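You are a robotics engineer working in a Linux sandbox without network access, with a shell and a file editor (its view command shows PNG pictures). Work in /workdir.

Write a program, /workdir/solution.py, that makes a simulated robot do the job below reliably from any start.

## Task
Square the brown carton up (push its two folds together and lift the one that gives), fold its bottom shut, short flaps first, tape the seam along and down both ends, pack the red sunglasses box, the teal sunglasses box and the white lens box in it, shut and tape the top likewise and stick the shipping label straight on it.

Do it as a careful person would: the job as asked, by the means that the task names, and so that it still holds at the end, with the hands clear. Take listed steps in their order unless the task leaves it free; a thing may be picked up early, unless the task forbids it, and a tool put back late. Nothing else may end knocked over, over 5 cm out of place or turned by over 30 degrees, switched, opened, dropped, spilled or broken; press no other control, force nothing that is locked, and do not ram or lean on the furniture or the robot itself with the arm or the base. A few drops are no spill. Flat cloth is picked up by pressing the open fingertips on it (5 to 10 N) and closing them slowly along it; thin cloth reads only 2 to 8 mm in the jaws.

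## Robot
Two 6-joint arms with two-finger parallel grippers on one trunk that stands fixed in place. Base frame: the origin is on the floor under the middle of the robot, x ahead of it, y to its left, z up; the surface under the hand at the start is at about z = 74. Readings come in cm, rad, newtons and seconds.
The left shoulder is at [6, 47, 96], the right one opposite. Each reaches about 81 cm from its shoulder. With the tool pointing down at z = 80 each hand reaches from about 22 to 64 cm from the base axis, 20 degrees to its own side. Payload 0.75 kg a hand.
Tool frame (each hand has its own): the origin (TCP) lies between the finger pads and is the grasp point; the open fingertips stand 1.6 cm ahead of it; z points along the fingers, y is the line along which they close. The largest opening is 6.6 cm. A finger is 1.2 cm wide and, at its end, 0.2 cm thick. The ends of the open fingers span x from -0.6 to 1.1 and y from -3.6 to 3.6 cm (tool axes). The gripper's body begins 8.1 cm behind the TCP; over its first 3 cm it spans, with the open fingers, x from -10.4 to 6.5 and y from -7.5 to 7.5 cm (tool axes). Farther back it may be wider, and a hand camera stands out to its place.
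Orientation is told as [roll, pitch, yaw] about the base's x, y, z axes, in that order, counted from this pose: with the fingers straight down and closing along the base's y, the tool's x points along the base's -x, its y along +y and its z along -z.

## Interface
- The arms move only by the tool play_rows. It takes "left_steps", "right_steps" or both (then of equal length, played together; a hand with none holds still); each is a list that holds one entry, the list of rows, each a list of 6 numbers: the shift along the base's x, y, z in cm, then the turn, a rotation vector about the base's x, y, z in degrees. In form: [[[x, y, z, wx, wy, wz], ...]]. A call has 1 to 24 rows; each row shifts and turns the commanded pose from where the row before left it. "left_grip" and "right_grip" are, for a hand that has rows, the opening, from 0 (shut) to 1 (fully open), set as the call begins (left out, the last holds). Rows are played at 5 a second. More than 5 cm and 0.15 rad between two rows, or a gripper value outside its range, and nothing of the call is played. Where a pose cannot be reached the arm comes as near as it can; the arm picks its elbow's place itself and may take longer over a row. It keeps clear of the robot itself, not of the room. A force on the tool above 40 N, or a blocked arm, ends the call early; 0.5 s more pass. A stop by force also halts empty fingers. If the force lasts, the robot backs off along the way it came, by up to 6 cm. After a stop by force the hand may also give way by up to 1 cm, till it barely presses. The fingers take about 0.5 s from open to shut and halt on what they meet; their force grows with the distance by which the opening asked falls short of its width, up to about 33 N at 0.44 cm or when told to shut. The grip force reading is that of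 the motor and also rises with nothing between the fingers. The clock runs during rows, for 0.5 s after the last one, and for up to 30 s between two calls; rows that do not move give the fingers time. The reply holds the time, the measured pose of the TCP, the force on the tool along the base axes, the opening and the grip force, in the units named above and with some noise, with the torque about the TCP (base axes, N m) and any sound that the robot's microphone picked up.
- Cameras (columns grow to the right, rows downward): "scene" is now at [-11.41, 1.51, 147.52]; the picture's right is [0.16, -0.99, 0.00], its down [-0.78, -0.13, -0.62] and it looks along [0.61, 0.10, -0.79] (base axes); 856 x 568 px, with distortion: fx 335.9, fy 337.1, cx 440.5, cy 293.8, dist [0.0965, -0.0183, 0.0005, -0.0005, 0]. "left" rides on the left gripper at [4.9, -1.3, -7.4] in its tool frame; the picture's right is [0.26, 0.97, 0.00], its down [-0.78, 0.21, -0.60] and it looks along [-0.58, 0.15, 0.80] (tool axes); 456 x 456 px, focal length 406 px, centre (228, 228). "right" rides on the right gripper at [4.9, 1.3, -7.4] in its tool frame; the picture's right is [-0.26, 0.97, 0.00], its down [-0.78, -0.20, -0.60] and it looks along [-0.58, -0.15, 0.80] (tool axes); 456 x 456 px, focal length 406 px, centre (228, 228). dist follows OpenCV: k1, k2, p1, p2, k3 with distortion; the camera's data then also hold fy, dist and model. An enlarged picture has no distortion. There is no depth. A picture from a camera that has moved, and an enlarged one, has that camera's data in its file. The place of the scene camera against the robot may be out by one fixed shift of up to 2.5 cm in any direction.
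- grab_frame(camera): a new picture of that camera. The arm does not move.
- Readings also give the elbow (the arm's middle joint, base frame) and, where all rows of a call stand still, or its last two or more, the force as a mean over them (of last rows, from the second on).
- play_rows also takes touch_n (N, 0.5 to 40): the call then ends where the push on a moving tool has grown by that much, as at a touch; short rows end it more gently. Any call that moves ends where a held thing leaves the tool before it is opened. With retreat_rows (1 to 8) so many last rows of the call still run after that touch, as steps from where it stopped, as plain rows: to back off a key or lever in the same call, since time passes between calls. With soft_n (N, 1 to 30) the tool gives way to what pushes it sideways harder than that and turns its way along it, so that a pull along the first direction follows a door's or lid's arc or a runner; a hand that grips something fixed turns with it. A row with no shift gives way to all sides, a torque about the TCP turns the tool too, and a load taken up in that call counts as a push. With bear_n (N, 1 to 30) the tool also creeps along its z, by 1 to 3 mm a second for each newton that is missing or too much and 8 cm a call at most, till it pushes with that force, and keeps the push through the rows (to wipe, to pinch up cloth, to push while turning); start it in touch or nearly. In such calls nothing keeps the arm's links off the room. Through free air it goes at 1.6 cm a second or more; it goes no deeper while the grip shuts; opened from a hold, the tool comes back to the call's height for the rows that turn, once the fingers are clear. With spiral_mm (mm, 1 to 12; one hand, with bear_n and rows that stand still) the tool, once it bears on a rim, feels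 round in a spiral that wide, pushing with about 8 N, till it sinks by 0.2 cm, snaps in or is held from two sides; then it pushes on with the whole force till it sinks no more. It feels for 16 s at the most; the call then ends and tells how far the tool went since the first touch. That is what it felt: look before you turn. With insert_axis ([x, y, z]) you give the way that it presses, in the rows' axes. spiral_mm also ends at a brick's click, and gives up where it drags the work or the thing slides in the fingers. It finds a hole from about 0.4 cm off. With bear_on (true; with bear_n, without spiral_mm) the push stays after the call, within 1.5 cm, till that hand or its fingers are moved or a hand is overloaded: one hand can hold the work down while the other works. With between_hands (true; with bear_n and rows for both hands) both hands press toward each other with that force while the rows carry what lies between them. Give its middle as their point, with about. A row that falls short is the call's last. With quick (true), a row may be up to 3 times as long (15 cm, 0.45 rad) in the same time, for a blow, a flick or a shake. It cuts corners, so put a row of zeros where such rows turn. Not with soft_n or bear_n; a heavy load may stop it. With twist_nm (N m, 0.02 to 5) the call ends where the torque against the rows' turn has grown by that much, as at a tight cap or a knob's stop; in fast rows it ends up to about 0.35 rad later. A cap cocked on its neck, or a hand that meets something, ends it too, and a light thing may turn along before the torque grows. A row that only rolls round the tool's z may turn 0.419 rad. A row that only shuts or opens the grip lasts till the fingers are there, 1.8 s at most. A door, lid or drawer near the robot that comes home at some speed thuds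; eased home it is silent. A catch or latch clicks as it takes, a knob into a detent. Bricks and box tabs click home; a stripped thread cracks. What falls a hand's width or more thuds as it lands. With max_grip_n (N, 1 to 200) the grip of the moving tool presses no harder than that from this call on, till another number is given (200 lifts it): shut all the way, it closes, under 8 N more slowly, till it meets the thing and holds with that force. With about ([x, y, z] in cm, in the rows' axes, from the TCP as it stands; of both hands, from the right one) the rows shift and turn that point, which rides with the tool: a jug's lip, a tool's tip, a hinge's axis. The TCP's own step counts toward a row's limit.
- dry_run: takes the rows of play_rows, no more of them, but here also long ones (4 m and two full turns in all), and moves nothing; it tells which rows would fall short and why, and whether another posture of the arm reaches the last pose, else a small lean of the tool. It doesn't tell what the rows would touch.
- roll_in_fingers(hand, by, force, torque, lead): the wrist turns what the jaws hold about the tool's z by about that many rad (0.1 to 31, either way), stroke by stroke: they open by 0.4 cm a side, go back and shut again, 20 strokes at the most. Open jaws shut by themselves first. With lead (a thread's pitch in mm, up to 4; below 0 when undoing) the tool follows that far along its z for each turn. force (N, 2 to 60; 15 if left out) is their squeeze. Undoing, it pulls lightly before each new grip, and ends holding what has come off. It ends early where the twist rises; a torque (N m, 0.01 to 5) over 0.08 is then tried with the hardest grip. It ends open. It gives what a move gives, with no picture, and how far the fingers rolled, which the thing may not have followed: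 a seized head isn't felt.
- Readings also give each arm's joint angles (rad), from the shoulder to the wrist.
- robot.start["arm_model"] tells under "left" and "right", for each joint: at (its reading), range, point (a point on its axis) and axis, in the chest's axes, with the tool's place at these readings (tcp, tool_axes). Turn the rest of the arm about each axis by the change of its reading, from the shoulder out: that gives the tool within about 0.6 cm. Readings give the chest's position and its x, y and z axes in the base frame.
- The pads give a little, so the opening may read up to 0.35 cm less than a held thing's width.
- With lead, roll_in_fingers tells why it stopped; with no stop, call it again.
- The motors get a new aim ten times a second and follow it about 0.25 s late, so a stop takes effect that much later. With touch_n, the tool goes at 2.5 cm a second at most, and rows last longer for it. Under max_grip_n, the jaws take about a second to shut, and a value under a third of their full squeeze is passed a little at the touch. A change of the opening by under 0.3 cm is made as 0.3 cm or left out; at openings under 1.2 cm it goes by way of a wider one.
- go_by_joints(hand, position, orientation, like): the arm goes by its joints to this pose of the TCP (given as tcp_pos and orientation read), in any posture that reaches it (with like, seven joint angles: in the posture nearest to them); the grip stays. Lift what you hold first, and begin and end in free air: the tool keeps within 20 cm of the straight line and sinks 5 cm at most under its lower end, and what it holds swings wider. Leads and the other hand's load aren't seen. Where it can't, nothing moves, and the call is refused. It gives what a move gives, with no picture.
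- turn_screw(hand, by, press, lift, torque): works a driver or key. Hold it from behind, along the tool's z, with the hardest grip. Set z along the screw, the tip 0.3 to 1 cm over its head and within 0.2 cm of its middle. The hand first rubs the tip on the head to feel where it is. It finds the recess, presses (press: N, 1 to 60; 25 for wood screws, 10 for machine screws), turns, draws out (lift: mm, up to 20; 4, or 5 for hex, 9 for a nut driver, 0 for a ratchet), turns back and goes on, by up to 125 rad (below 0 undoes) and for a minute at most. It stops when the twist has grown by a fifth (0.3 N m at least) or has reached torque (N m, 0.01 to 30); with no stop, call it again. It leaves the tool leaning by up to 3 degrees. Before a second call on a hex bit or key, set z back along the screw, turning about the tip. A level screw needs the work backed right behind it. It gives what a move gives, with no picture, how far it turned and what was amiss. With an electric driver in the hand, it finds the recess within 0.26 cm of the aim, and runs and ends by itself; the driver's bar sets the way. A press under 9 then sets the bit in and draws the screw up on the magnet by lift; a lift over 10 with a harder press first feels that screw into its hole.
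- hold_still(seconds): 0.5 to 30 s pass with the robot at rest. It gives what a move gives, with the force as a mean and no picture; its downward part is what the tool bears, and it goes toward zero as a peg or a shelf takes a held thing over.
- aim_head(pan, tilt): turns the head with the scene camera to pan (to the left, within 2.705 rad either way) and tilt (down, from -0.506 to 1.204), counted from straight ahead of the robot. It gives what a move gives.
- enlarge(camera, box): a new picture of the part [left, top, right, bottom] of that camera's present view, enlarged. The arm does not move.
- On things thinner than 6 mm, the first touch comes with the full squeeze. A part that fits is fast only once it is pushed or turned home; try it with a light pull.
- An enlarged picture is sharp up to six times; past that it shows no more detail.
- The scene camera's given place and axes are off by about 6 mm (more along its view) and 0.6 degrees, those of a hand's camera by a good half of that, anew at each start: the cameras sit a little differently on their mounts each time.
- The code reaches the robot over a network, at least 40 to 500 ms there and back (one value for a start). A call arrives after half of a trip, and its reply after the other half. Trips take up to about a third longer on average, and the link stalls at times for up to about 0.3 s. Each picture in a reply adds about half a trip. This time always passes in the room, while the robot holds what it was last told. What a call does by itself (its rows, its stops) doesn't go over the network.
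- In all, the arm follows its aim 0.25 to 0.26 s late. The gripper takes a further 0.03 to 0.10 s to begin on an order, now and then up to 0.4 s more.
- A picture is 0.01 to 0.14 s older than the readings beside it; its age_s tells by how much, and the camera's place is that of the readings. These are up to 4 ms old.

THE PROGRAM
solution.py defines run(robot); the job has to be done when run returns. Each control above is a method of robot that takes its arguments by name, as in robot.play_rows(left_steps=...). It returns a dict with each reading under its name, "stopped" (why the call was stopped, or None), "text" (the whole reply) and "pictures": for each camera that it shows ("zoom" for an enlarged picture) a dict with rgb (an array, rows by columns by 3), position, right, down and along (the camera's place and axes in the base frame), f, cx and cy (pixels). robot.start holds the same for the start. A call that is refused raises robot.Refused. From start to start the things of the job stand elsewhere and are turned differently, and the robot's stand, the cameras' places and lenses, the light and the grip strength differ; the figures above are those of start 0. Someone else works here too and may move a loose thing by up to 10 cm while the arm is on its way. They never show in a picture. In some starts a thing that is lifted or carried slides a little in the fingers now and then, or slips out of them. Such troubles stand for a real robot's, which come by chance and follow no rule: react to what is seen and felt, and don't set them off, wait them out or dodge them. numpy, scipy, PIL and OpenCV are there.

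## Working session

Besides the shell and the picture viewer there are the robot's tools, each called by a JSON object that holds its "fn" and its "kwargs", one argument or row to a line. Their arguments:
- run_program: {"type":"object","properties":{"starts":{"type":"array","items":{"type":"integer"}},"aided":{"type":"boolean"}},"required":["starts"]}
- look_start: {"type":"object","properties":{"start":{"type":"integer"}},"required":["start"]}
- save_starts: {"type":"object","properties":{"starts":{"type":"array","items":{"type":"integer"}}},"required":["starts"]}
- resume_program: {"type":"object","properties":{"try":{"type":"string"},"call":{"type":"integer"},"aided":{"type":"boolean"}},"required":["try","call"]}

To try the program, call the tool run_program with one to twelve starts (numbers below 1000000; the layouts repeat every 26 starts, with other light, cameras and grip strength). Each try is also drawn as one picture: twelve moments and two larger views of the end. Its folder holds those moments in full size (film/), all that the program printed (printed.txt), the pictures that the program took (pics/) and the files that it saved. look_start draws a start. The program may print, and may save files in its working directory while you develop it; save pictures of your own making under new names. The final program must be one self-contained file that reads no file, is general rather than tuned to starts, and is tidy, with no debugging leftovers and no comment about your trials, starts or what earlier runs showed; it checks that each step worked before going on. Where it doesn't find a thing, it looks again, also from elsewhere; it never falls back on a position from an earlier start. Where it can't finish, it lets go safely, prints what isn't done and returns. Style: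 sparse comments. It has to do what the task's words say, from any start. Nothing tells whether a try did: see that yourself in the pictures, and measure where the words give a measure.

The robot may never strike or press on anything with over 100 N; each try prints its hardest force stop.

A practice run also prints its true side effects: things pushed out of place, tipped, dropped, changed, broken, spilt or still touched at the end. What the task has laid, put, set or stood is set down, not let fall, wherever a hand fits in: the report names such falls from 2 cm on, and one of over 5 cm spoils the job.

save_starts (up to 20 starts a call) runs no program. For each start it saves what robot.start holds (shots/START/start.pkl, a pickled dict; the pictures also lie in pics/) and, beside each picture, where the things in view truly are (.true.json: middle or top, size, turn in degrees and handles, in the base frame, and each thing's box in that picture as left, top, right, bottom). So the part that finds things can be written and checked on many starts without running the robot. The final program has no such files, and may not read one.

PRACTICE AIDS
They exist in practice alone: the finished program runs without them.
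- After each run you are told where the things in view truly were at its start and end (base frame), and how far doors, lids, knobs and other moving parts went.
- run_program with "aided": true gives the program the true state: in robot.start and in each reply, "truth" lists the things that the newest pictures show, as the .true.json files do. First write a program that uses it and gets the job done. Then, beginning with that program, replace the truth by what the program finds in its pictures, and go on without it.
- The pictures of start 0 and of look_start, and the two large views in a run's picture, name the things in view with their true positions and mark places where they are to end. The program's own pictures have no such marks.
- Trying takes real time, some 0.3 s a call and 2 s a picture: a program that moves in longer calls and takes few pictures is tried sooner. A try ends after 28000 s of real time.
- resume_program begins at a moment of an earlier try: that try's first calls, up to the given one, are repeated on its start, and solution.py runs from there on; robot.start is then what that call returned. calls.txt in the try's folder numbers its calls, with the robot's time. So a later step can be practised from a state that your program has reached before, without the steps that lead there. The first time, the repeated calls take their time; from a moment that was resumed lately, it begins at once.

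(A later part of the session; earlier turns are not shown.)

```bash
cd /workdir && cat src/50_job.py
```

```text
# ---------------------------------------------------------------- the job

REST = {"left": (vec(27, 52, 108), DOWN), "right": (vec(27, -52, 108), DOWN)}


def slope(R, way):
    """How far the shut fingers' face toward way overhangs (above 0) or slopes back, for each cm of height."""
    edges = np.array([(x, y, -1) for x in (0.16, -0.4) for y in (-0.45, 0.45)]) @ R.T
    return (edges @ way / np.maximum(edges[:, 2], 0.05)).max()


def arc(pose_at, start, end, step=12.0):
    return [pose_at(t) for t in np.linspace(start, end, int(abs(end - start) / step) + 2)[1:]]


class Job:
    def __init__(self, robot):
        self.rig = Rig(robot)
        self.eye = Eye(self.rig)
        self.near, self.edge = 17.0, 40.0
        self.carton, self.label, self.taped = None, None, 0
        self.items, self.parked, self.packed = {}, set(), set()
        self.done, self.cramped, self.seen = [], False, []

    # ------------------------------------------------------------ moving about

    def around(self, *without):
        """All that the arms have to keep clear of: the stand, the leaflet, the wall with its shelf, and the things."""
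        found = [*STAND, block((self.near + 58.5, self.edge - 60, TABLE + 8), turn(EY, 20), (21, 66, 34))]
        found += [block((self.near + x + 20, 0, z), np.eye(3), (40, 300, h)) for x, z, h in ((62, 100, 120), (39, 150, 34))]
        for name, item in self.items.items():
            if name not in without:
                found += item.blocks()
        return found + ([] if "carton" in without or self.carton is None else self.carton.blocks())

    def plan(self, side, options, blocks, gap=0.0, others=None):
        best = choose(side, options, blocks, gap, others)
        if best is None or best[0] < 0:
            raise NoWay("the %s arm finds no way to work there" % side)
        note("plan", side, round(best[0], 2), best[-1] if isinstance(best[-1], tuple) else "")
        return best[1] if len(best) == 2 else best[1:]

    @property
    def packing_place(self):
        x = max(33, self.near + 11)
        return Carton(vec(x, 47 - np.sqrt(55.5 ** 2 - (x - 6) ** 2), ON_BOTTOM), heading(-60))

    def enter(self, side, path, gap=None):
        self.rig.travel(side, path, self.around(), gap)

    def approach(self, paths, gap):
        """Brings the hands to the start of their paths, and makes sure that the carton is still where it was."""
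        for side, path in paths.items():
            self.enter(side, path, gap)
        if self.eye.carton_moved(self.carton):
            raise Trouble("the carton has been moved")

    def expect(self, kind, angle):
        self.carton.flaps.update({flap: max(t, angle) for flap, t in self.carton.flaps.items() if flap[0] == kind})

    def pinch(self, poses):
        """Shuts the fingers on flaps while the hands go to these poses."""
        rig = self.rig
        rig.move(poses, speed=4, gaps=dict.fromkeys(poses, 0), max_grip_n=200)
        rig.move(poses)
        note("pinch", [rig.gap(side) for side in poses])
        self.eye.show("pinched")
        if min(rig.gap(side) for side in poses) < 0.1:
            raise Trouble("the fingers have missed a flap")

    def rest(self, *sides):
        for side in sides or SIDES:
            self.enter(side, [REST[side]])

    def peek(self, side, target, toward=EZ, far=32):
        """The view of a hand's camera onto a point, from about this direction."""
        k = 1 if side == "left" else -1
        lens, sight = vec(4.9, -1.3 * k, -7.4), tool(vec(-0.58, 0.15 * k, 0.8), EY)
        options = []
        for (yaw, tilt), roll in product([(0, 0), *product(range(0, 360, 60), (0.2, 0.5))], range(0, 360, 45)):
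            R = tool(-toward - tilt * heading(yaw), heading(roll))
            options.append((3 * tilt, [(target - far * R[:, 2] - R @ sight.T @ lens, R @ sight.T)]))
        self.enter(side, self.plan(side, options, self.around(), OPEN), OPEN)
        return self.eye.hand(side)

    def views(self, side):
        """The scene camera's view, and then others from a hand over its half of the table."""
        yield self.eye.scene()
        for x, y in product((14, 34), (14, 36) if side == "left" else (92, 70)):
            try:
                yield self.peek(side, vec(self.near + x, self.edge - y, TABLE), far=40)
            except NoWay:
                continue

    def find(self, side, what, finder):
        for view in self.views(side):
            found = finder(view)
            if found:
                return found
        raise Trouble("%s isn't to be seen" % what)

    def find_gun(self):
        self.items["gun"] = self.find("right", "the tape gun", self.eye.gun)

    def find_label(self):
        self.label = self.find("left", "the label", self.eye.label_on_feeder)
        self.items["feeder"] = Item(self.label.at(1.4, 0, 0), self.label.yaw, FEEDER)

    def find_boxes(self):
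        K, missing = self.carton, set(BOXES) - self.packed
        avoid = [self.items[name].block(1.5) for name in ("gun", "feeder")] + [block(K.middle, K.axes, (24, 17, 11))] * (not K.lies)

        def finder(view):
            found = self.eye.boxes(view, sorted(missing), avoid, K)
            self.items.update(found)
            missing.difference_update(found)
            return not missing

        self.find("left", "a box", finder)

    # ------------------------------------------------------------ the boxes

    def reach_down(self, side, pose, height):
        """Lowers the open hand onto a thing; if it meets something on the way it goes back up."""
        rig = self.rig
        rig.move({side: shifted(pose, height * EZ)}, speed=6)
        rig.settle(side, pose[0] + height * EZ)
        rig.touch(side, (pose[0][2] + 0.5 - rig.pose(side)[0][2]) * EZ, 9)
        note("reach", rig.pose(side)[0] - pose[0])
        return rig.pose(side)[0][2] < pose[0][2] + 1.1

    def take(self, name, side, grasp):
        """Takes a box and lifts it."""
        rig, item = self.rig, self.items[name]
        self.enter(side, [item.held(grasp, lift) for lift in (7, 0)], OPEN)
        if self.reach_down(side, item.held(grasp), 5.5) and not self.eye.box_moved(name, item):
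            rig.grip(side, 0, max_grip_n=10)
            rig.grip(side, 0)
            note("gap", name, rig.gap(side))
            if 3.3 < rig.gap(side) < item.size[1] + 1.4:
                rig.nudge(side, 8 * EZ, speed=10)
                rig.load[side] = self.items.pop(name).balls(grasp)
                return
            rig.grip(side, OPEN)
        rig.nudge(side, 8 * EZ, speed=6)
        raise Trouble("the %s box isn't where it was" % name)

    def set_down(self, side, pose):
        """Lowers what the hand holds until it is borne, and lets go."""
        rig = self.rig
        rig.move({side: shifted(pose, 1.8 * EZ)}, speed=5)
        rig.touch(side, (pose[0][2] - 1.5 - rig.pose(side)[0][2]) * EZ)
        note("set down", rig.pose(side)[0] - pose[0])
        rig.grip(side, OPEN)
        rig.load[side] = np.zeros((0, 4))

    def handy(self, name, item, room=1.2):
        """Whether the left hand could take a box from there with the carton standing ready for it."""
        blocks = self.around(name, "carton") + self.packing_place.blocks()
        return any(merit("left", [item.held(grasp, 7), item.held(grasp)], blocks, OPEN, floor=room) > room
                   for grasp in (tip(-0.2 * EZ, leaning(flip, lean)) for flip in (0, 180) for lean in ((40, 30) if name == "white" else (0,))))

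    def spare_places(self, name, zones, reach):
        """Free places on the table for a box, the best first."""
        item, found = self.items[name], []
        others = [b for n, i in self.items.items() if n != name for b in i.blocks()] + self.carton.blocks()
        for x, y, yaw in product(np.arange(self.near + 2, 60, 1.5), np.arange(self.edge - 2.5, -6, -1.5), range(0, 180, 15)):
            spot = Item((x, y), yaw, item.size)
            rim, far = spot.outline(), norm(spot.centre[:2] - SHOULDER["left"][:2])
            if far < reach and rim[:, 0].min() > max(self.near, 22) and rim[:, 1].max() < self.edge and all(distance(rim, b).min() > 0 for b in zones):
                room = min(distance(rim, b).min() for b in others)
                found += [(max(0, far - 50) / 6 - min(room, 3.5) - rim[:, 1].min() / 8 + rim[:, 0].max() / 30, spot)] * int(room > 1.6)
        return sorted(found, key=lambda s: s[0])

    def park(self, name, zones):
        """Moves a box out of the zones, to where the left hand can take it from above; failing that, nearer to that hand."""
        item, blocks, rig = self.items[name], self.around(name), self.rig
        holds = []
        for side, (cost, grasp) in product(SIDES, item.grasps(skew=True)):
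            m = merit(side, [item.held(grasp, 7), item.held(grasp)], blocks, OPEN, floor=0)
            holds += [(cost - min(m, 1.2) + 0.5 * (side == "right"), side, grasp)] * int(m > 0)
        holds.sort(key=lambda h: h[0])
        best, far = None, norm(item.centre[:2] - SHOULDER["left"][:2])
        for final in (True, False) if holds else ():
            for cost, spot in self.spare_places(name, zones * final, 57 if final else min(66, far - 5))[::3]:
                if best is not None and cost + holds[0][0] > best[0] or final and not self.handy(name, spot):
                    continue
                for (more, side, grasp), half in product(holds[:10] + holds[10::6], (0, 180)):
                    goal = Item(spot.centre, spot.yaw + half, item.size)
                    total = cost + more + abs(wrap(goal.yaw - item.yaw)) / 300
                    if (best is None or total < best[0]) and merit(side, [goal.held(grasp, 7), goal.held(grasp)], blocks, OPEN, floor=0.5) > 0.5:
                        best = total, side, grasp, goal
            if best:
                break
        else:
            raise NoWay("no room for the %s box" % name)
        _, side, grasp, goal = best
        note("park", name, side, grasp[1][:, 2] @ item.axes.T @ item.axes, goal.centre, goal.yaw)
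        self.take(name, side, grasp)
        self.enter(side, [goal.held(grasp, 7), goal.held(grasp)])
        self.set_down(side, goal.held(grasp))
        rig.nudge(side, 8 * EZ)
        self.items[name] = goal
        self.parked |= {name} if final else set()
        self.rest(side)

    def pack(self, name, lane):
        """Lays a long box beside a long wall (lane 1 or -1) at the left end, or the short one (lane 0) at the right end.

        The hand only fits the middle of the carton, so the long boxes go in tilted."""
        K, rig, item = self.carton, self.rig, self.items[name]
        a = K.a * (1 if K.a[1] < 0 else -1)
        way, side = (-a, lane * np.cross(EZ, a)) if lane else (a, np.cross(EZ, a))
        tilt, half = 21 * abs(lane), item.size / 2
        floor = level(K.middle, TABLE + 2 * K.BOARD + half[2] * cos(tilt) + half[1] * sin(tilt)) + 10.9 * sin(tilt) * side
        far, low = K.LONG - half[0], 1.5 if lane else 5.5
        stations = [(2 if lane else 0, 20.5), (far - 2, low), (far + 0.5, low), (far + 0.5, 0)]
        inner = K.blocks() + [block(level(K.middle - 4 * a, TABLE), K.axes, (16, 17, 10))] * (lane == 0)
        options = []
        for (cost, grasp), flip in product(item.grasps(), (0, 180)):
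            A = turn(np.cross(side, EZ), tilt) @ turn(EZ, azimuth(a) + flip)
            inside = [(floor + d * way + z * EZ + A @ grasp[0], A @ grasp[1]) for d, z in stations]
            room = min(clearance(arm_balls("left", *pose, OPEN), inner) for pose in between([shifted(pose, -0.5 * way) for pose in inside]))
            if room > -0.8 and merit("left", [item.held(grasp, 7), item.held(grasp)], self.around(name), OPEN, floor=0.3) > 0.3:
                options.append((cost / 2 - 3 * min(room, 0.8), inside, grasp, (round(room, 1), grasp[1][:, 2].round(2), flip)))
        path, grasp, _ = self.plan("left", options, self.around(name, "carton"), OPEN)
        self.take(name, "left", grasp)
        self.enter("left", path)
        self.eye.show("over carton")
        rig.move({"left": path[1]}, speed=6)
        rig.settle("left", path[1][0])
        rig.nudge("left", 2.5 * way, speed=3)
        self.eye.show("inside")
        for dodge in (0, 1.2, -2.4):
            if dodge:
                rig.nudge("left", 2 * EZ + dodge * side)
            down = path[3][0][2] - 1.5 - rig.pose("left")[0][2]
            rig.touch("left", down * EZ + 0.8 * way)
            note("set down", (rig.pose("left")[0] - path[3][0]) @ np.c_[way, side, EZ])
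            if rig.pose("left")[0][2] < path[3][0][2] + 1.3:
                break
        rig.grip("left", OPEN)
        rig.load["left"] = np.zeros((0, 4))
        rig.move({"left": [shifted(rig.aim["left"], 6 * EZ), shifted(path[0], 1 * EZ)]}, speed=8)

    # ------------------------------------------------------------ the flat carton

    def flat_spot(self):
        """The nearest place for the flat carton from which it can be opened and taken up."""
        K = self.carton
        fixed = [b for b in self.around("carton", *BOXES)]
        spots = []
        for dx, dy, twist in product(range(0, 17, 2), range(0, 15, 2), range(-10, 31, 5)):
            goal = Item(K.middle + (dx, dy, 0), K.yaw + twist, FLAT)
            rims = [Item(K.middle + t * vec(dx, dy, 0), K.yaw + t * twist, FLAT).outline() for t in (0.5, 1)]
            room = min(distance(np.vstack(rims), b).min() for b in fixed)
            fold, flap = goal.at(-20.5, -2.5, 0), goal.at(4, -11.4, 0)
            cost = max(0, 37 - flap[0]) + max(0, norm(level(fold - SHOULDER["left"], 0)) - 68) + max(0, abs(goal.yaw + 82) - 14) / 4
            moved = np.hypot(dx, dy) + abs(twist) / 2
            if abs(twist) <= 2.5 * np.hypot(dx, dy):
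                spots.append((cost + (moved / 8 + 1.5 + 3 * max(0, 2 - room) if moved else 0), goal))
        return min(spots, key=lambda s: s[0])[1]

    def work_zones(self):
        P = self.packing_place
        return [block(level(PLACE, TABLE), turn(EZ, SEAM), (31, 27, 20)), block(level(P.middle, TABLE), P.axes, (28.5, 21.5, 20))]

    def make_room(self, goal):
        K = self.carton
        zones = [goal.block(2), block(goal.at(-27, -2.5, 0), goal.axes, (14, 15, 20)), *self.work_zones()]
        if norm(level(goal.centre - K.middle, 0)) > 1:
            zones.append(Item((K.middle + goal.centre) / 2, (K.yaw + goal.yaw) / 2, FLAT).block(2))
        for name in sorted(BOXES, key=lambda n: -self.items[n].centre[1]):
            item = self.items[name]
            hinders = min(distance(item.outline(), b).min() for b in zones) < -0.7
            if hinders or name not in self.parked and not self.handy(name, item, 0.6):
                try:
                    self.park(name, zones)
                    return True
                except NoWay:
                    if hinders:
                        raise

    def shift_flat(self, goal):
        """Drags the flat carton along the table under the open fingertips."""
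        K, rig = self.carton, self.rig
< truncated lines 289-373 >
...n else 26.5)
        options = []
        for goal, dip, aside, k, along in product(goals, range(12, 70, 8), range(-15, 61, 15), (1, -1), (-5,) if thin else (0, 4, 8)):
            flat = tool(turn(EZ, aside) @ -n, k * EZ)

            def held(t, dip, rise=0.0):
                crease = Carton.lying(foot, K.yaw, t).on_flap("long", 1, 0, 0, along) + (rise - 0.2) * EZ
                return crease + out * (cos(dip) * n + sin(dip) * EZ), turn(a, -dip) @ flat

            grip, R = K.on_flap("long", 1, 0, out, along) - 0.2 * EZ, turn(a, -dip) @ flat
            stood = goal.on_flap("long", 1, 0, out, along), goal.axes @ K.axes.T @ flat
            raising = [held(36, (dip + 16) / 2), held(50, 16), held(65, 12, 0.5), held(84, 12, 1)] if thin else [held(K.corner, dip)]
            swung = level(raising[-1][0] + 0.3 * (stood[0] - raising[-1][0]), high), turn(a, -50) @ flat
            path = [(grip + 5 * n + 7 * EZ, R), (grip + 5 * n + 0.5 * EZ, R), (grip, R), held(K.corner, dip), *raising,
                    shifted(raising[-1], 5 * EZ), swung, (level(stood[0], high), stood[1]), shifted(stood, 2.5 * EZ), stood]
            options.append((dip / 50 + abs(aside) / 120 + along / 15 + goals.index(goal) / 4, path, goal, (dip, aside, k, along, goal.middle, goal.yaw)))
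        path, goal, _ = self.plan("right", options, self.around("carton"), 5.5)
        self.approach({"right": path}, 5.5)
        rig.move({"right": path[1:3]}, speed=7)
        self.eye.show("before pinch")
        self.pinch({"right": path[3]})
        if thin:
            rig.move({"right": path[4:-5]}, speed=6)
            rig.wait(10)
            self.eye.show("raised")
            rig.move({"left": [shifted(rig.aim["left"], 1.5 * EZ - a), shifted(rig.aim["left"], 10 * EZ - 8 * a)], "right": path[-5]})
            self.rest("left")
        rig.move({"right": path[-5:-2]}, speed=10, turning=25)
        self.eye.show("hanging")
        rig.move({"right": path[-2]}, speed=6)
        rig.touch("right", -4.5 * EZ)
        self.eye.show("standing")
        rig.grip("right", 3.0)
        rig.move({"right": backed(rig.aim["right"], 7)})
        self.carton = goal

    # ------------------------------------------------------------ the flaps

    def ends(self, kind, K=None):
        """Which of two opposite flaps falls to which hand."""
        K = K or self.carton
        k = max((-1, 1), key=lambda k: K.hinge(kind, k)[0][1] - 0.3 * K.hinge(kind, k)[0][0])
        return {"left": (kind, k), "right": (kind, -k)}

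    def pair(self, options, blocks, gap):
        """Paths for both hands that keep clear of each other; options gives those of one hand."""
        plans = []
        for first, second in (SIDES, SIDES[::-1]):
            one = choose(first, options(first), blocks, gap)
            two = choose(second, options(second), blocks, gap, [arm_balls(first, *pose, gap) for pose in one[1]])
            plans.append((min(one[0], two[0]), {first: one[1:], second: two[1:]}))
            if plans[-1][0] > 0.8:
                break
        room, plan = max(plans, key=lambda p: p[0])
        note("pair", round(room, 2), [plan[s][-1] for s in SIDES])
        if room < -0.3:
            raise NoWay("the arms find no way to work together there")
        return plan

    def square(self, goal):
        """Takes the open tube by its short flaps, bends its corners past square if it is still thin, and sets it down square."""
        K, rig, flaps = self.carton, self.rig, self.ends("short")
        yaw, over, error = K.yaw + wrap(goal.yaw - K.yaw, 180), K.corner < 72, np.clip(K.corner - 90, -12, 12)
        error *= not over and abs(error) > 4

        def stage(t, corner, lift):
            middle = level(K.middle + t * (goal.middle - K.middle), K.middle[2] + lift)
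            return Carton(middle, heading(K.yaw + t * (yaw - K.yaw)), EZ, corner)

        high = 5 if norm(level(goal.middle - K.middle, 0)) + abs(yaw - K.yaw) / 5 > 3 or over else 1.5
        stages = [stage(0, K.corner, 0), stage(0, K.corner, high)]
        if over:
            stages += [stage(0, c, high) for c in np.linspace(K.corner, 134, 6)[1:]] + [stage(0.2, 110, high)]
        stages += [stage(t, 90 - error, high) for t in (0.5, 1)] + [stage(1, 90 - error, 0)]

        def options(side):
            for lean, aside, q in product((0, 8, 16), range(-40, 41, 10), (1, -1)):
                path = []
                for C in stages:
                    _, u, half = C.hinge(*flaps[side])
                    R = tool(sin(lean) * u - cos(lean) * EZ + np.tan(np.radians(aside)) * unit(half), q * (cos(lean) * u + sin(lean) * EZ))
                    path.append((C.on_flap(*flaps[side], -lean, 6.9) + 0.18 * u, R))
                astride = tip(K.on_flap(*flaps[side], K.flaps[flaps[side]], 5.3) + 0.4 * K.hinge(*flaps[side])[1], path[0][1])
                yield lean / 16 + abs(aside) / 60, [shifted(astride, 6 * EZ), astride] + path + [backed(path[-1], 5.5)], (lean, aside, q)

        plan = self.pair(options, self.around("carton"), 4.0)
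        paths = {s: plan[s][0] for s in SIDES}
        self.approach(paths, 5.0)
        rig.move({s: paths[s][1] for s in SIDES}, speed=5)
        for s in SIDES:
            rig.settle(s, paths[s][1][0])
        self.pinch({s: shifted(paths[s][2], rig.aim[s][0] - paths[s][1][0]) for s in SIDES})
        if over:
            rig.move({s: paths[s][3:9] for s in SIDES}, speed=8, turning=25)
            rig.wait(10)
            self.eye.show("over")
        rig.move({s: paths[s][9 if over else 3:-2] for s in SIDES}, speed=8, turning=25)
        self.eye.show("carried")
        rig.move({s: paths[s][-2] for s in SIDES}, speed=4)
        self.eye.show("down")
        rig.move({s: rig.aim[s] for s in SIDES}, gaps=dict.fromkeys(SIDES, 4.5))
        rig.move({s: paths[s][-1] for s in SIDES})
        self.carton = stage(1, 90, 0)

    def fold(self):
        """Folds the short flaps against each other with the outer fingers' pads, so that the carton stays put."""
        K, rig, flaps, end, gap = self.carton, self.rig, self.ends("short"), 80, 5.0
        blocks = self.around("carton") + [K.flap(*f, t) for f, t in K.flaps.items() if f[0] == "long"]

        def options(side):
            flap = flaps[side]
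            _, u, half = K.hinge(*flap)
            for lean, aside, q in product((10, 20, 30), range(-50, 51, 10), (1, -1)):
                R = tool(-EZ + np.tan(np.radians(lean)) * u + np.tan(np.radians(aside)) * unit(half), q * u)

                def pose(t, gap=gap, back=0.0, R=R, q=q):
                    return tip(K.on_flap(*flap, t, 6.3) - back * u + gap / 2 * q * R[:, 1], R)

                ready = pose(K.flaps[flap], OPEN, 2.2)
                yield abs(aside) / 100 + abs(lean - 20) / 30, [shifted(ready, 5.5 * EZ), ready, pose(45), pose(end)], pose, (lean, aside, q)

        plan = self.pair(options, blocks, gap)
        pose, start = {s: plan[s][1] for s in SIDES}, {s: K.flaps[flaps[s]] for s in SIDES}
        self.approach({s: plan[s][0] for s in SIDES}, OPEN)
        rig.move({s: plan[s][0][1] for s in SIDES}, speed=6)
        rig.move({s: shifted(pose[s](start[s], back=0.3), 0.4 * EZ) for s in SIDES}, speed=3, gaps=dict.fromkeys(SIDES, gap))
        rig.move({s: [pose[s](t) for t in np.linspace(start[s], end, 10)[1:]] for s in SIDES}, speed=3)
        rig.wait(5)
        rig.move({s: [pose[s](60), pose[s](35, back=1), shifted(pose[s](10, back=1), 4 * EZ)] for s in SIDES}, speed=6)
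        self.expect("short", 48)

    def tuck(self, end):
        """Bends both short flaps far into the carton, so that they stay nearly shut."""
        K, rig, flaps = self.carton, self.rig, self.ends("short")
        blocks = self.around("carton") + [K.flap(*f, t) for f, t in K.flaps.items() if f[0] == "long"]

        def options(side):
            flap = flaps[side]
            _, u, half = K.hinge(*flap)
            for lean, aside, roll in product((10, 17, 24), range(-20, 21, 10), range(0, 360, 15)):
                R = tool(-EZ + np.tan(np.radians(lean)) * u + np.tan(np.radians(aside)) * unit(half), half) @ turn(EZ, roll)
                for along in (-2, 0, 2):
                    path = [tip(K.on_flap(*flap, t, 5.6, along), R) for t in (K.flaps[flap], 75, 95, 115, end)]
                    yield abs(aside) / 60 + abs(lean - 17) / 30 + abs(along) / 5, [shifted(path[0], 4 * EZ - u)] + path, (lean, aside, roll, along)

        plan = self.pair(options, blocks, 0.0)
        paths = {s: plan[s][0] for s in SIDES}
        self.approach(paths, 0)
        rig.move({s: paths[s][1:] for s in SIDES}, speed=4)
        self.eye.show("tucked")
        for s in SIDES:
            rig.settle(s, paths[s][-1][0])
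        rig.wait(12)
        self.eye.show("held")
        rig.move({s: paths[s][-2::-1] + [backed(paths[s][0], 4)] for s in SIDES}, speed=7)
        self.expect("short", 76)
        self.done.append("tuck")

    def pinches(self, side, m, stages):
        """Ways to pinch a long flap near the end that falls to this hand, and to lead it through the stages: cartons and flap angles."""
        K = self.carton
        k = self.ends("short")[side][1]
        for aside, along, q in product(range(20, 71, 10), (7, 9), (1, -1)):
            path, room = [], 1.5
            for C, t in stages:
                u = C.hinge("long", m)[1]
                normal = cos(t) * u - sin(t) * EZ
                z = -cos(aside) * (sin(t) * u + cos(t) * EZ) - sin(aside) * k * C.a
                path.append((C.on_flap("long", m, t, 6.6, k * (along + sin(aside))) + 0.18 * normal, tool(z, q * normal)))
                blocks = [C.flap("long", -m, K.flaps["long", -m]), block(C.middle, C.axes, (24, 17, 9))]
                room = min(room, clearance(arm_balls(side, *path[-1], 1.0), blocks))
            if room > 0:
                yield abs(aside - 45) / 50 - room, [backed(path[0], 7)] + path + [backed(path[-1], 7)], (aside, along, q, round(room, 1))

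    def take_flap(self, side, path):
        self.approach({side: path}, 5.0)
        self.rig.move({side: path[1]}, speed=5)
        self.rig.settle(side, path[1][0])
        self.pinch({side: self.rig.aim[side]})

    def shift(self, goal):
        """Drags the carton to the goal by the long flap that is nearer to the robot."""
        K, rig = self.carton, self.rig
        m, yaw = -np.sign(K.b[0]).astype(int), wrap(goal.yaw - K.yaw, 180)
        stages = [(Carton(K.middle + t * (goal.middle - K.middle), heading(K.yaw + t * yaw), flaps=K.flaps), K.flaps["long", m]) for t in (0, 0.5, 1)]
        plans = [(choose(side, self.pinches(side, m, stages), self.around("carton"), 3.0), side) for side in SIDES]
        (room, path, _), side = max((p for p in plans if p[0]), key=lambda p: p[0][0], default=((-1, 0, 0), 0))
        if room < 0:
            raise NoWay("no hand can draw the carton to its place")
        self.take_flap(side, path)
        rig.move({side: [shifted(pose, rig.aim[side][0] - path[1][0] + 0.4 * EZ) for pose in path[2:4]]}, speed=4, turning=12)
        rig.settle(side, path[3][0])
        rig.grip(side, 2.5)
        rig.move({side: path[4]})
        self.carton = stages[-1][0]

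    def wedges(self, m):
        """Ways to put the open fingers between the short flaps, clear of the long flap that is to be bent."""
        K = self.carton
        for (lean, across), aside in product(((15, 1.8), (22, 2.5), (30, 3.6)), (-10, 0, 10)):
            R = tool(sin(lean) * m * K.b - cos(lean) * EZ + sin(aside) * K.a, K.a)
            down = tip(K.top + across * m * K.b - 3.3 * EZ, R if R[:, 0] @ K.b * m < 0 else R @ turn(EZ, 180))
            yield abs(aside) / 15 + abs(lean - 24) / 20, [shifted(down, 14 * EZ - 2 * m * K.b), shifted(down, 8 * EZ - 0.3 * m * K.b), down]

    def bend_long(self, which, wedged):
        """Bends one of the long flaps in. The first would jam on the short flaps if the other hand did not wedge them down."""
        rig, fixed, plans = self.rig, self.around("carton"), []
        for (side, other), m in product((SIDES, SIDES[::-1]), which):
            room, wedge, away = 2.0, None, [arm_balls(other, *REST[other])]
            if wedged:
                room, wedge = choose(other, self.wedges(m), fixed, OPEN)
                away = [np.vstack([arm_balls(other, *pose, OPEN) for pose in wedge])] * 5 + away
            angles = np.maximum((0, 14, 28, 40, 56, 72, 56, 40), self.carton.flaps["long", m])
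            pinch = choose(side, self.pinches(side, m, [(self.carton, t) for t in angles]), fixed, 3.0, away)
            if pinch:
                note(side, m, round(room, 2), round(pinch[0], 2), pinch[2])
                plans.append((min(room, pinch[0]) + min(pinch[2][3], 1), side, other, m, wedge, pinch[1]))
        if not plans or max(p[0] for p in plans) < 0:
            raise NoWay("no hand can take a long flap")
        _, side, other, m, wedge, pinch = max(plans, key=lambda p: p[0])
        self.enter(other, wedge or [REST[other]], OPEN)
        self.take_flap(side, pinch)
        if wedged:
            rig.move({other: wedge[1:]}, speed=5)
            rig.settle(other, wedge[2][0])
        rig.move({side: [shifted(pose, -0.4 * EZ) for pose in pinch[2:5]]}, speed=4, turning=15)
        self.eye.show("started")
        if wedged:
            rig.move({other: wedge[1::-1]}, speed=8)
            self.rest(other)
        rig.move({side: [shifted(pose, -0.4 * EZ) for pose in pinch[5:7]]}, speed=4, turning=15)
        rig.wait(10)
        self.eye.show("held")
        rig.move({side: pinch[7:9]}, speed=5, turning=20)
        rig.grip(side, 2.5)
        rig.move({side: pinch[9]})
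        self.carton.flaps["long", m] = 39.0
        self.expect("short", 85)

    def press_long(self):
        """Presses both long flaps shut for a while, after which one hand can hold them."""
        K, rig, flaps = self.carton, self.rig, self.ends("long")
        near = -np.sign(K.a[0]) * K.a * np.clip(K.hinge(*flaps["left"])[0][0] - 43, 0, 4)

        def options(side):
            flap = flaps[side]
            _, u, half = K.hinge(*flap)
            for lean, aside, roll in product((10, 20, 30, 40), range(-40, 41, 20), range(0, 360, 30)):
                R = tool(-EZ + np.tan(np.radians(lean)) * u + np.tan(np.radians(aside)) * unit(half), half) @ turn(EZ, roll)
                path = [tip(K.on_flap(*flap, t, 6.2) + near, R) for t in (min(30, K.flaps[flap]), 55, 72, 90)]
                yield abs(aside) / 80 + abs(lean - 30) / 30, [shifted(path[0], 6 * EZ - u)] + path, (lean, aside, roll)

        plan = self.pair(options, self.around("carton"), 0.0)
        paths = {s: plan[s][0] for s in SIDES}
        self.approach(paths, 0)
        rig.move({s: paths[s][1:-1] + [shifted(paths[s][-1], -1.5 * EZ)] for s in SIDES}, speed=4)
        self.eye.show("pressed")
        rig.wait(12)
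        rig.move({s: paths[s][-2::-1] for s in SIDES}, speed=7)
        K.flaps.update({flap: 53.0 for flap in flaps.values()})
        self.done.append("press")
```

```bash
cd /workdir && cat src/20_things.py dev/log.py
```

```text
# ---------------------------------------------------------------- the things

BOXES = {"red": (16, 5.4, 4.2), "teal": (16, 5.4, 4.2), "white": (7, 5, 4)}
LANES = {"red": 1, "teal": -1, "white": 0}
FLAPS = [("short", -1), ("short", 1), ("long", -1), ("long", 1)]
PLACE, SEAM = vec(41, -14.3, 0), 140.0
FLAT = (41.4, 27.2, 1.3)
ON_FLAPS, ON_BOTTOM = TABLE + 13.6, TABLE + 5.46


class Item:
    """A thing that lies on the table."""

    def __init__(self, p, yaw, size):
        self.centre, self.yaw, self.size = level(p, TABLE + size[2] / 2), yaw, vec(*size)
        self.axes = turn(EZ, yaw)

    def at(self, *local):
        return self.centre + self.axes @ local

    def block(self, room=0.0):
        return block(self.centre, self.axes, self.size + vec(2 * room, 2 * room, 0))

    def blocks(self):
        return gun_blocks(self.centre, self.axes) if self.size[0] == GUN[0] else [self.block()]

    def grasps(self, skew=False):
        """Ways to take a box by its long sides: (cost, pose in its own axes). Skew ones reach farther, but hold it less exactly."""
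        skews = list(product((0, -10, 10, -20, 20), (0, -12, 12))) if skew else [(0, 0)]
        return [(abs(lean) / 50 + abs(aside) / 12 + abs(twist) / 15, tip(-0.2 * EZ, turn(EZ, twist) @ turn(EX, aside) @ leaning(flip, lean)))
                for flip in (0, 180) for lean in range(-50, 51, 10) for aside, twist in skews]

    def held(self, grasp, lift=0.0):
        return self.at(*grasp[0]) + lift * EZ, self.axes @ grasp[1]

    def balls(self, grasp):
        """The box as balls in the axes of the hand that holds it."""
        along = np.linspace(-1, 1, 5)[:, None] * EX * (self.size[0] / 2 - 2.4)
        return np.c_[(along - grasp[0]) @ grasp[1], np.full(5, 3.0)]

    def outline(self, room=0.0):
        x, y = self.size[:2] / 2 + room
        edge = [(t * x, k * y, 0) for t in np.linspace(-1, 1, 9) for k in (-1, 0, 1)]
        return self.centre + np.array(edge) @ self.axes.T


class Carton:
    """The tube of four walls: a runs along the long ones, b along the short ones and up to the flaps in work.

    It is based when the other end is taped shut."""
    LONG, WIDE, WALL, FLAP, BOARD = 12.0, 8.5, 5.1, 8.5, 0.36

    def __init__(self, middle, a, up=EZ, corner=90.0, flaps=None, based=False):
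        self.middle, self.a, self.up, self.corner, self.lies = middle, a, up, corner, up[2] < 0.5
        self.based = based if self.lies else middle[2] == ON_BOTTOM
        self.b, self.yaw = turn(up, corner) @ a, azimuth(a)
        self.flaps = flaps or dict.fromkeys(FLAPS, 0.0)

    @classmethod
    def lying(cls, foot, yaw, corner, based=False):
        """On a long wall, whose middle is at foot, with open flaps toward the robot."""
        a = heading(yaw)
        return cls(level(foot, TABLE + cls.BOARD) + cls.WIDE * (cos(corner) * a + sin(corner) * EZ), a, heading(yaw - 90), corner, None, based)

    @property
    def foot(self):
        return level(self.middle - self.WIDE * self.b, TABLE)

    @property
    def sealed(self):
        return all(angle == 90 for angle in self.flaps.values())

    @property
    def axes(self):
        return np.column_stack([self.a, np.cross(self.up, self.a), self.up])

    @property
    def top(self):
        return self.middle + (self.WALL + self.BOARD) * self.up

    def hinge(self, kind, k):
        """The middle of a flap's crease, the way into the carton from there and half the crease."""
        if kind == "short":
            centre = self.middle + k * self.LONG * self.a + (self.WALL - self.BOARD) * self.up
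            return centre, k * np.cross(self.up, self.b), self.WIDE * self.b
        return self.middle + k * self.WIDE * self.b + self.WALL * self.up, -k * np.cross(self.up, self.a), self.LONG * self.a

    def on_flap(self, kind, k, angle, out, along=0.0):
        """A point on the outer face of a flap that is folded in by this angle."""
        H, u, half = self.hinge(kind, k)
        s, c = sin(angle), cos(angle)
        return H + along * unit(half) + out * (s * u + c * self.up) + self.BOARD * (s * self.up - c * u)

    def flap(self, kind, k, angle):
        H, u, half = self.hinge(kind, k)
        d = sin(angle) * u + cos(angle) * self.up
        axes = np.column_stack([unit(half), d, np.cross(unit(half), d)])
        return block(H + d * self.FLAP / 2, axes, (2 * norm(half), self.FLAP, 0.7))

    def walls(self):
        found = []
        for flap in FLAPS:
            H, u, half = self.hinge(*flap)
            height = 2 * self.WALL + self.FLAP
            found.append(block(H - self.up * height / 2, np.column_stack([unit(half), self.up, u]), (2 * norm(half), height, 0.7)))
        return found

    def blocks(self, *without):
        return self.walls() + [self.flap(*flap, angle) for flap, angle in self.flaps.items() if flap not in without]


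def station(height):
    """Where the carton stands to be shut and taped."""
    return Carton(level(PLACE, height), heading(SEAM))


GUN, GUN_HANDLE = (30.7, 12.5, 5.8), (12.2, 2.3, 3.2)
GUN_PARTS = [((-9.2, -1.7, 0), (12.4, 2.4, 3.4)), ((3.8, 1.0, 0), (10.6, 10.6, 5.8)), ((10, -3.6, 0), (10.8, 5.4, 5.8))]
GUN_BALLS = np.array([(x, -1.7, 0, 1.8) for x in (-14, -10)] + [(3.8 + 2.6 * cos(t), 1 + 2.6 * sin(t), 0, 3.2) for t in range(0, 360, 60)]
                     + [(x, y, z, 1.6) for x, y in ((7, -4.5), (10.5, -3.5), (13.8, -4.6)) for z in (-1.5, 1.5)])
ROLLER, ROLLER_RADIUS = vec(14.2, -5.1, 0), 1.3

# The gun's head sinks in the fingers until its handle rests against the hand.
GUN_GRIP, GUN_TAKEN, GUN_HELD = vec(-4.2, -1.7, -0.5), leaning(0, 37, 180), leaning(0, 49, 180)
GUN_HOLD = vec(-0.8, -0.3, -2, 0)


def gun_blocks(centre, axes):
    return [block(centre + axes @ at, axes, size) for at, size in GUN_PARTS]


def gun_in_hand(holds):
    """The gun's middle and axes in the tool's. A hold gives its slip along and across the handle, its swing, and how far it pries the jaws."""
    along, across, swing, pry = np.transpose(holds)
    axes = GUN_HELD.T @ Rotation.from_rotvec(np.radians(np.stack([-0.72 * pry, swing, pry], -1))).as_matrix()
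    return -np.einsum("...ij,...j->...i", axes, GUN_GRIP + np.stack([along, 0.15 + 0.02 * pry, across], -1)), axes


class Stroke:
    """Leads the gun's roller along a seam by sight: x runs along the seam from its middle, y across it and z up.

    The rise is the gun's angle to the table. On the top it stands right over its roller; at the ends it gives in the jaws like a spring."""
    END = Carton.LONG + Carton.BOARD + ROLLER_RADIUS
    FAR, TOP, NEAR, DOWN = 100, 80, 30, -5.8

    def __init__(self, eye, carton):
        way = carton.a * np.sign(carton.a @ heading(SEAM))
        self.eye, self.rig, self.origin, self.axes = eye, eye.rig, carton.top, np.column_stack([way, np.cross(EZ, way), EZ])
        self.hold, self.aim = GUN_HOLD, vec(-self.END - 3, 0, 5, self.FAR)

    def place(self, x, y, z):
        return self.origin + self.axes @ (x, y, z)

    def pose(self, x, y, z, rise, pry=0.0):
        middle, axes = gun_in_hand([*self.hold[:3], pry])
        R = self.axes @ np.array([[-cos(rise), -sin(rise), 0], [0, 0, 1], [-sin(rise), cos(rise), 0]]) @ axes.T
        return self.place(x, y, z) - R @ (middle + axes @ ROLLER), R

    def path(self):
        e = self.END
        return [self.pose(*self.aim), self.pose(-e, 0, self.DOWN, self.FAR), *(self.pose(x, 0, 1, self.TOP) for x in (-e, -3, 4, e)),
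                *(self.pose(e + 1, 0, z, self.NEAR) for z in (1, self.DOWN))]

    @property
    def at(self):
        (p, R), (middle, axes) = self.rig.pose("right"), gun_in_hand(self.hold)
        return (p + R @ (middle + axes @ ROLLER) - self.origin) @ self.axes

    def look(self):
        self.hold = self.eye.gun_held(self.hold)

    def step(self, dx, dz, rise=None):
        """Shifts the roller and steers it back onto the seam."""
        x, y, z, last = self.aim
        self.aim = vec(x + dx, np.clip(y - np.clip(0.6 * self.at[1], -0.6, 0.6), -2, 2), z + dz, rise or last)
        self.rig.move({"right": self.pose(*self.aim, self.hold[3])}, speed=3.5, turning=12)
        if rise:
            self.look()

    def go(self, x, z, rise=None):
        for gain in (1, 0.8, 0.7, 0.7):
            self.step(gain * (x - self.at[0]), gain * (z - self.at[2]), rise)
            if norm((self.at - (x, 0, z)) / (1, 1, 1.4)) < 0.6:
                return

    def along(self, x):
        """Rolls on the top with a part of the arm's weight."""
        self.step(x - self.at[0], self.at[2] + 0.5 - self.aim[2], self.TOP)
        if self.at[2] < -1.5:
            raise Trouble("the roller has left the top")

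    def wall(self, way, *heights):
        """Leans on the end wall that lies this way until the jaws begin to give, and rolls to each height in turn, or until it tops the wall."""
        rig, free = self.rig, self.rig.gap("right")
        for _ in range(14):
            if rig.gap("right") < free + 0.09 and abs(self.at[0]) > self.END - 2.2:
                self.step(0.5 * way, 0)
        x = self.at[0]
        for z in heights:
            up = np.sign(z - self.at[2])
            for _ in range(12):
                if up * (z - self.at[2]) > 0.2 and (self.at[2] < 1.2 or rig.gap("right") > free + 0.03):
                    self.step(0.5 * (x - self.at[0]), up * np.clip(0.7 * abs(z - self.at[2]), 0.6, 1.5))


LABEL, LABEL_HEIGHT, FEEDER = (11.4, 7.6, 0), TABLE + 7.5, (14.4, 12, 7.6)


np.set_printoptions(suppress=True, precision=2, linewidth=200, legacy="1.25")
TRUTH, NOTES = {}, open("notes.txt", "w")


def note(*a):
    print("  ", *a, file=NOTES, flush=True)


class Logged:
    """Writes every call to log.txt."""
    def __init__(self, robot):
        self.r, self.start, self.Refused, self.n, self.f, self.rig = robot, robot.start, robot.Refused, 0, open("log.txt", "w"), None

    def __getattr__(self, name):
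        def call(**kw):
            s = getattr(self.r, name)(**kw)
            self.n += 1
            if "truth" in s:
                TRUTH.update({t["name"].replace("brown carton ", ""): dict(t, n=self.n) for t in s["truth"]})
            line = "%d %s %s" % (self.n, name[:5], {k: (round(v, 2) if isinstance(v, float) else v) for k, v in kw.items() if "steps" not in k and k not in ("position", "orientation", "like", "box")} or "")
            for side in SIDES:
                if side + "_steps" in kw or kw.get("hand") == side or name == "hold_still":
                    R = Rotation.from_euler("xyz", s[side + "_orientation"]).as_matrix() @ DOWN
                    d = np.sum(kw.get(side + "_steps", [[[0] * 6]])[0], 0)
                    line += " %s d%s tip%s F%s g%.1f" % (side[0].upper(), np.round(d[:3], 1), np.round(vec(*s[side + "_tcp_pos"]) + 1.6 * R[:, 2], 1), np.round(s[side + "_wrist_force"]), s[side + "_finger_gap"])
            self.f.write(line + (" STOP " + str(s["stopped"]) if s.get("stopped") else "") + " " + str(s.get("sound", "") or "") + "\n")
            if "out of reach" in s.get("text", ""):
                self.f.write("   TEXT " + " ".join(l for l in s["text"].splitlines() if "reach" in l)[:600] + str([np.degrees(s[k + "_joint angles"]).round() for k in SIDES]) + "\n")
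            self.f.flush()
            return s
        return call


def mark(j, tag):
    """A point to resume from."""
    import pickle
    if not isinstance(j.rig.robot, Logged):
        return
    def flat(o):
        return ("obj", type(o).__name__, {k: v for k, v in o.__dict__.items() if k != "rgb"}) if isinstance(o, (Item, Carton, View)) else {k: flat(v) for k, v in o.items()} if isinstance(o, dict) else type(o)(map(flat, o)) if type(o) in (tuple, list) else o
    n = j.rig.robot.n + globals().get("BASE", 0)
    keep = {"job": flat({k: v for k, v in j.__dict__.items() if k not in ("rig", "eye")}), "order": j.rig.order, "offsets": j.rig.offsets, "lost": j.rig.lost, "load": j.rig.load, "n": n,
            "eye": flat({k: v for k, v in j.eye.__dict__.items() if k in ("correction", "near", "edge", "sightings", "touches")})}
    if keep["eye"].get("frame"): keep["eye"]["frame"] = dict(keep["eye"]["frame"], rgb=np.zeros((568, 856, 3), np.uint8)[:0])
    pickle.dump(keep, open("mark_%d.pkl" % n, "wb"))
    note("MARK", tag, n)
    j.rig.robot.f.write("MARK %s\n" % tag)


def resumed(robot):
    import pickle, base64
    global BASE
    def back(o):
        if isinstance(o, tuple) and len(o) == 3 and isinstance(o[0], str) and o[0] == "obj":
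            x = object.__new__(globals()[o[1]]); x.__dict__.update(o[2]); return x
        return {k: back(v) for k, v in o.items()} if isinstance(o, dict) else type(o)(map(back, o)) if type(o) in (tuple, list) else o
    keep = pickle.loads(base64.b64decode(STATE))
    j = Job(Logged(robot))
    j.__dict__.update(back(keep["job"])); j.eye.__dict__.update(back(keep["eye"]))
    j.eye.scene()
    j.rig.order, j.rig.offsets, j.rig.lost, BASE = keep["order"], keep["offsets"], keep["lost"], keep["n"]
    j.rig.load = keep.get("load", j.rig.load)
    return j




def show(self, tag, p=None, r=24):
    t = {k.replace(" flap", "").replace("bottom", "B").replace("top", "T"): round(v["now"]) for k, v in TRUTH.items() if "now" in v and v["n"] >= self.rig.robot.n - 3}
    if any(w in tag for w in SHOW):
        self.zoom(vec(42, -10, 85) if p is None else p, r)
        note("show", tag, self.rig.robot.n)


Eye.show, SHOW, TROUBLES, LAST = show, ("clasp", "inside", "pressed", "left"), 2, 99
_persist_look = Job.look


def look(self):
    K = _persist_look(self)
    t = TRUTH.get("brown carton", {})
    a = {k.split()[0][0] + k.split()[1][0]: round(v["now"]) for k, v in TRUTH.items() if "now" in v and v["n"] >= self.rig.robot.n - 2}
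    note("LOOK", self.rig.robot.n + globals().get("BASE", 0), "lies" if K.lies else "z%.0f" % K.middle[2], Eye.row(K).round(1), "| truth", t.get("centre"), t.get("yaw"), str(a).replace("'", "").replace(": ", ""))
    return K


Job.look = look


def run(robot):
    import time
    j = resumed(robot) if "STATE" in globals() else Job(Logged(robot))
    try:
        for i, (what, step, rounds) in enumerate(j.steps()):
            if getattr(j, "stage", 0) <= i <= LAST:
                j.stage = i
                j.persist(step, rounds)
        j.rest()
        print("DONE")
    except Trouble as trouble:
        print("FAILED", what, trouble)
    print("cpu", round(time.process_time()))
```

```bash
cd /workdir && sed -n 285,376p src/50_job.py
```

```text
    def shift_flat(self, goal):
        """Drags the flat carton along the table under the open fingertips."""
        K, rig = self.carton, self.rig
        p, way, Q = level(K.middle, TABLE + 1.2), level(goal.centre - K.middle, 0), turn(EZ, goal.yaw - K.yaw)
        options = []
        for roll, lean in product(range(0, 360, 30), (0, 15, 30, -15, -30)):
            R = leaning(K.yaw + roll, lean)
            options.append((abs(lean) / 30, [tip(p + 7 * EZ, R), tip(p, R), tip(p + way, Q @ R), tip(p + way + 7 * EZ, Q @ R)]))
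        path = self.plan("right", options, self.around("carton"), 6.0)
        self.approach({"right": path}, 6.0)
        rig.move({"right": shifted(path[1], 1.5 * EZ)}, speed=8)
        rig.touch("right", -4 * EZ)
        rig.move({"right": shifted(path[2], rig.aim["right"][0] - path[1][0])}, speed=5, bear_n=6)
        rig.nudge("right", 7 * EZ)

    def open_up(self, height):
        """Pushes the folds together and lifts the right one. The height of that push has to be right within millimetres."""
        K, rig = self.carton, self.rig
        a, foot = K.a, K.foot + 2.5 * K.up
        stop, start, crease = foot - 13.2 * a, foot + 30.6 * a, foot + 12 * a + 0.4 * EZ
        upright = Carton.lying(K.foot - a, K.yaw, 84).blocks()
        options = []
        for yaw, lean, roll in product(range(-60, 61, 20), (18, 25, 32, 39, 46), range(0, 360, 45)):
            R = leaning(K.yaw + yaw, lean, roll)
            cost = 6 * max(0, -0.12 - slope(R, a)) + abs(yaw) / 200
            for more in (0, 10, 20):
                late = tip(stop, turn(K.up, -more) @ R)
                if cost < 2 and clearance(arm_balls("left", *late), upright) > -0.3:
                    options.append((cost + more / 60, [tip(stop + 8 * EZ, R), tip(stop, R), late]))
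                    break
        left = self.plan("left", options, self.around("carton"))

        def lifting(t):
            R = leaning(K.yaw + 180, np.interp(t, [15, 50, 80], [23, 45, 52]))
            return tip(crease + np.interp(t, [10, 45], [14.3, 15.3]) * (cos(t) * a + sin(t) * EZ), R)

        R = lifting(0)[1]
        self.approach({"right": [tip(start + 9 * EZ, R), tip(start, R), lifting(50), lifting(85)], "left": left}, 0)
        rig.move({"left": shifted(left[1], 2 * EZ), "right": tip(start + 2.5 * EZ, R)}, speed=8)
        ground = [rig.touch(side, -5 * EZ) for side in SIDES]
        if any(p is None or abs(p[2] - TABLE) > 1.6 for p in ground):
            raise Trouble("no table beside the carton")
        self.eye.calibrate(*SIDES)
        if K.corner > 24:
            return rig.nudge("right", 6 * a + 10 * EZ, speed=8)
        floor, lift = rig.tip("right")[2], height + 0.45

        def lag():
            return (rig.pose("right")[0] - rig.aim["right"][0]) @ a

        def span():
            return norm(rig.tip("right") - rig.tip("left"))

        for _ in range(6):
            ready = tip(level(start, floor + lift), R)
            rig.move({"right": [tip(level(start, floor - 0.8), R), ready]}, speed=2)
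            rig.nudge("right", -5.5 * a, speed=3)
            pushed, above = rig.aim["right"], rig.tip("right")[2] - floor
            note("push", round(above, 2), round(lag(), 2))
            if -0.15 < above - height < 0.25 and lag() > 1.0:
                flat = span()
                rig.move({"right": [shifted(pushed, 4 * EZ), lifting(25), lifting(35)]}, speed=3)
                note("lift", round(lag(), 2), round(flat, 1), round(span() - flat, 2), rig.force("right"))
                if span() < flat - 0.7:
                    break
                rig.move({"right": [lifting(25), shifted(pushed, 4 * EZ), pushed]}, speed=3)
                height += 0.12
            lift += np.clip(height - above, -0.6, 0.6)
            rig.move({"right": ready}, speed=3)
        else:
            rig.move({side: shifted(rig.aim[side], 8 * EZ) for side in SIDES})
            return
        crease = crease + ((rig.tip("left") - crease) @ a + 24.2) * a
        late = shifted(left[2], rig.aim["left"][0] - left[1][0] + 0.4 * a)
        rig.move({"right": lifting(48)}, speed=5)
        rig.move({"right": lifting(60), "left": late}, speed=5)
        rig.move({"right": arc(lifting, 60, 84)}, speed=5)
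        rig.wait(3)
        rig.move({"right": arc(lifting, 84, 24)}, speed=8)
        rig.move({"right": [shifted(lifting(14), 5 * a + EZ), shifted(lifting(14), 6 * a + 10 * EZ)]}, speed=8)
        self.carton = Carton.lying(K.foot, K.yaw, 20)

    def stand_up(self, goals):
        """Takes the lying carton by its upper flap and stands it on end at one of the goals. A thin tube is first raised against the left fingers."""
        K, rig = self.carton, self.rig
        a, n, out, thin = K.a, K.up, 5.6, K.corner < 65
        foot = K.foot + thin * min(0.0, (rig.tip("left") - K.foot) @ a + 12.5) * a
        high = TABLE + (30.5 if thin else 26.5)
        options = []
        for goal, dip, aside, k, along in product(goals, range(12, 70, 8), range(-15, 61, 15), (1, -1), (-5,) if thin else (0, 4, 8)):
            flat = tool(turn(EZ, aside) @ -n, k * EZ)
```

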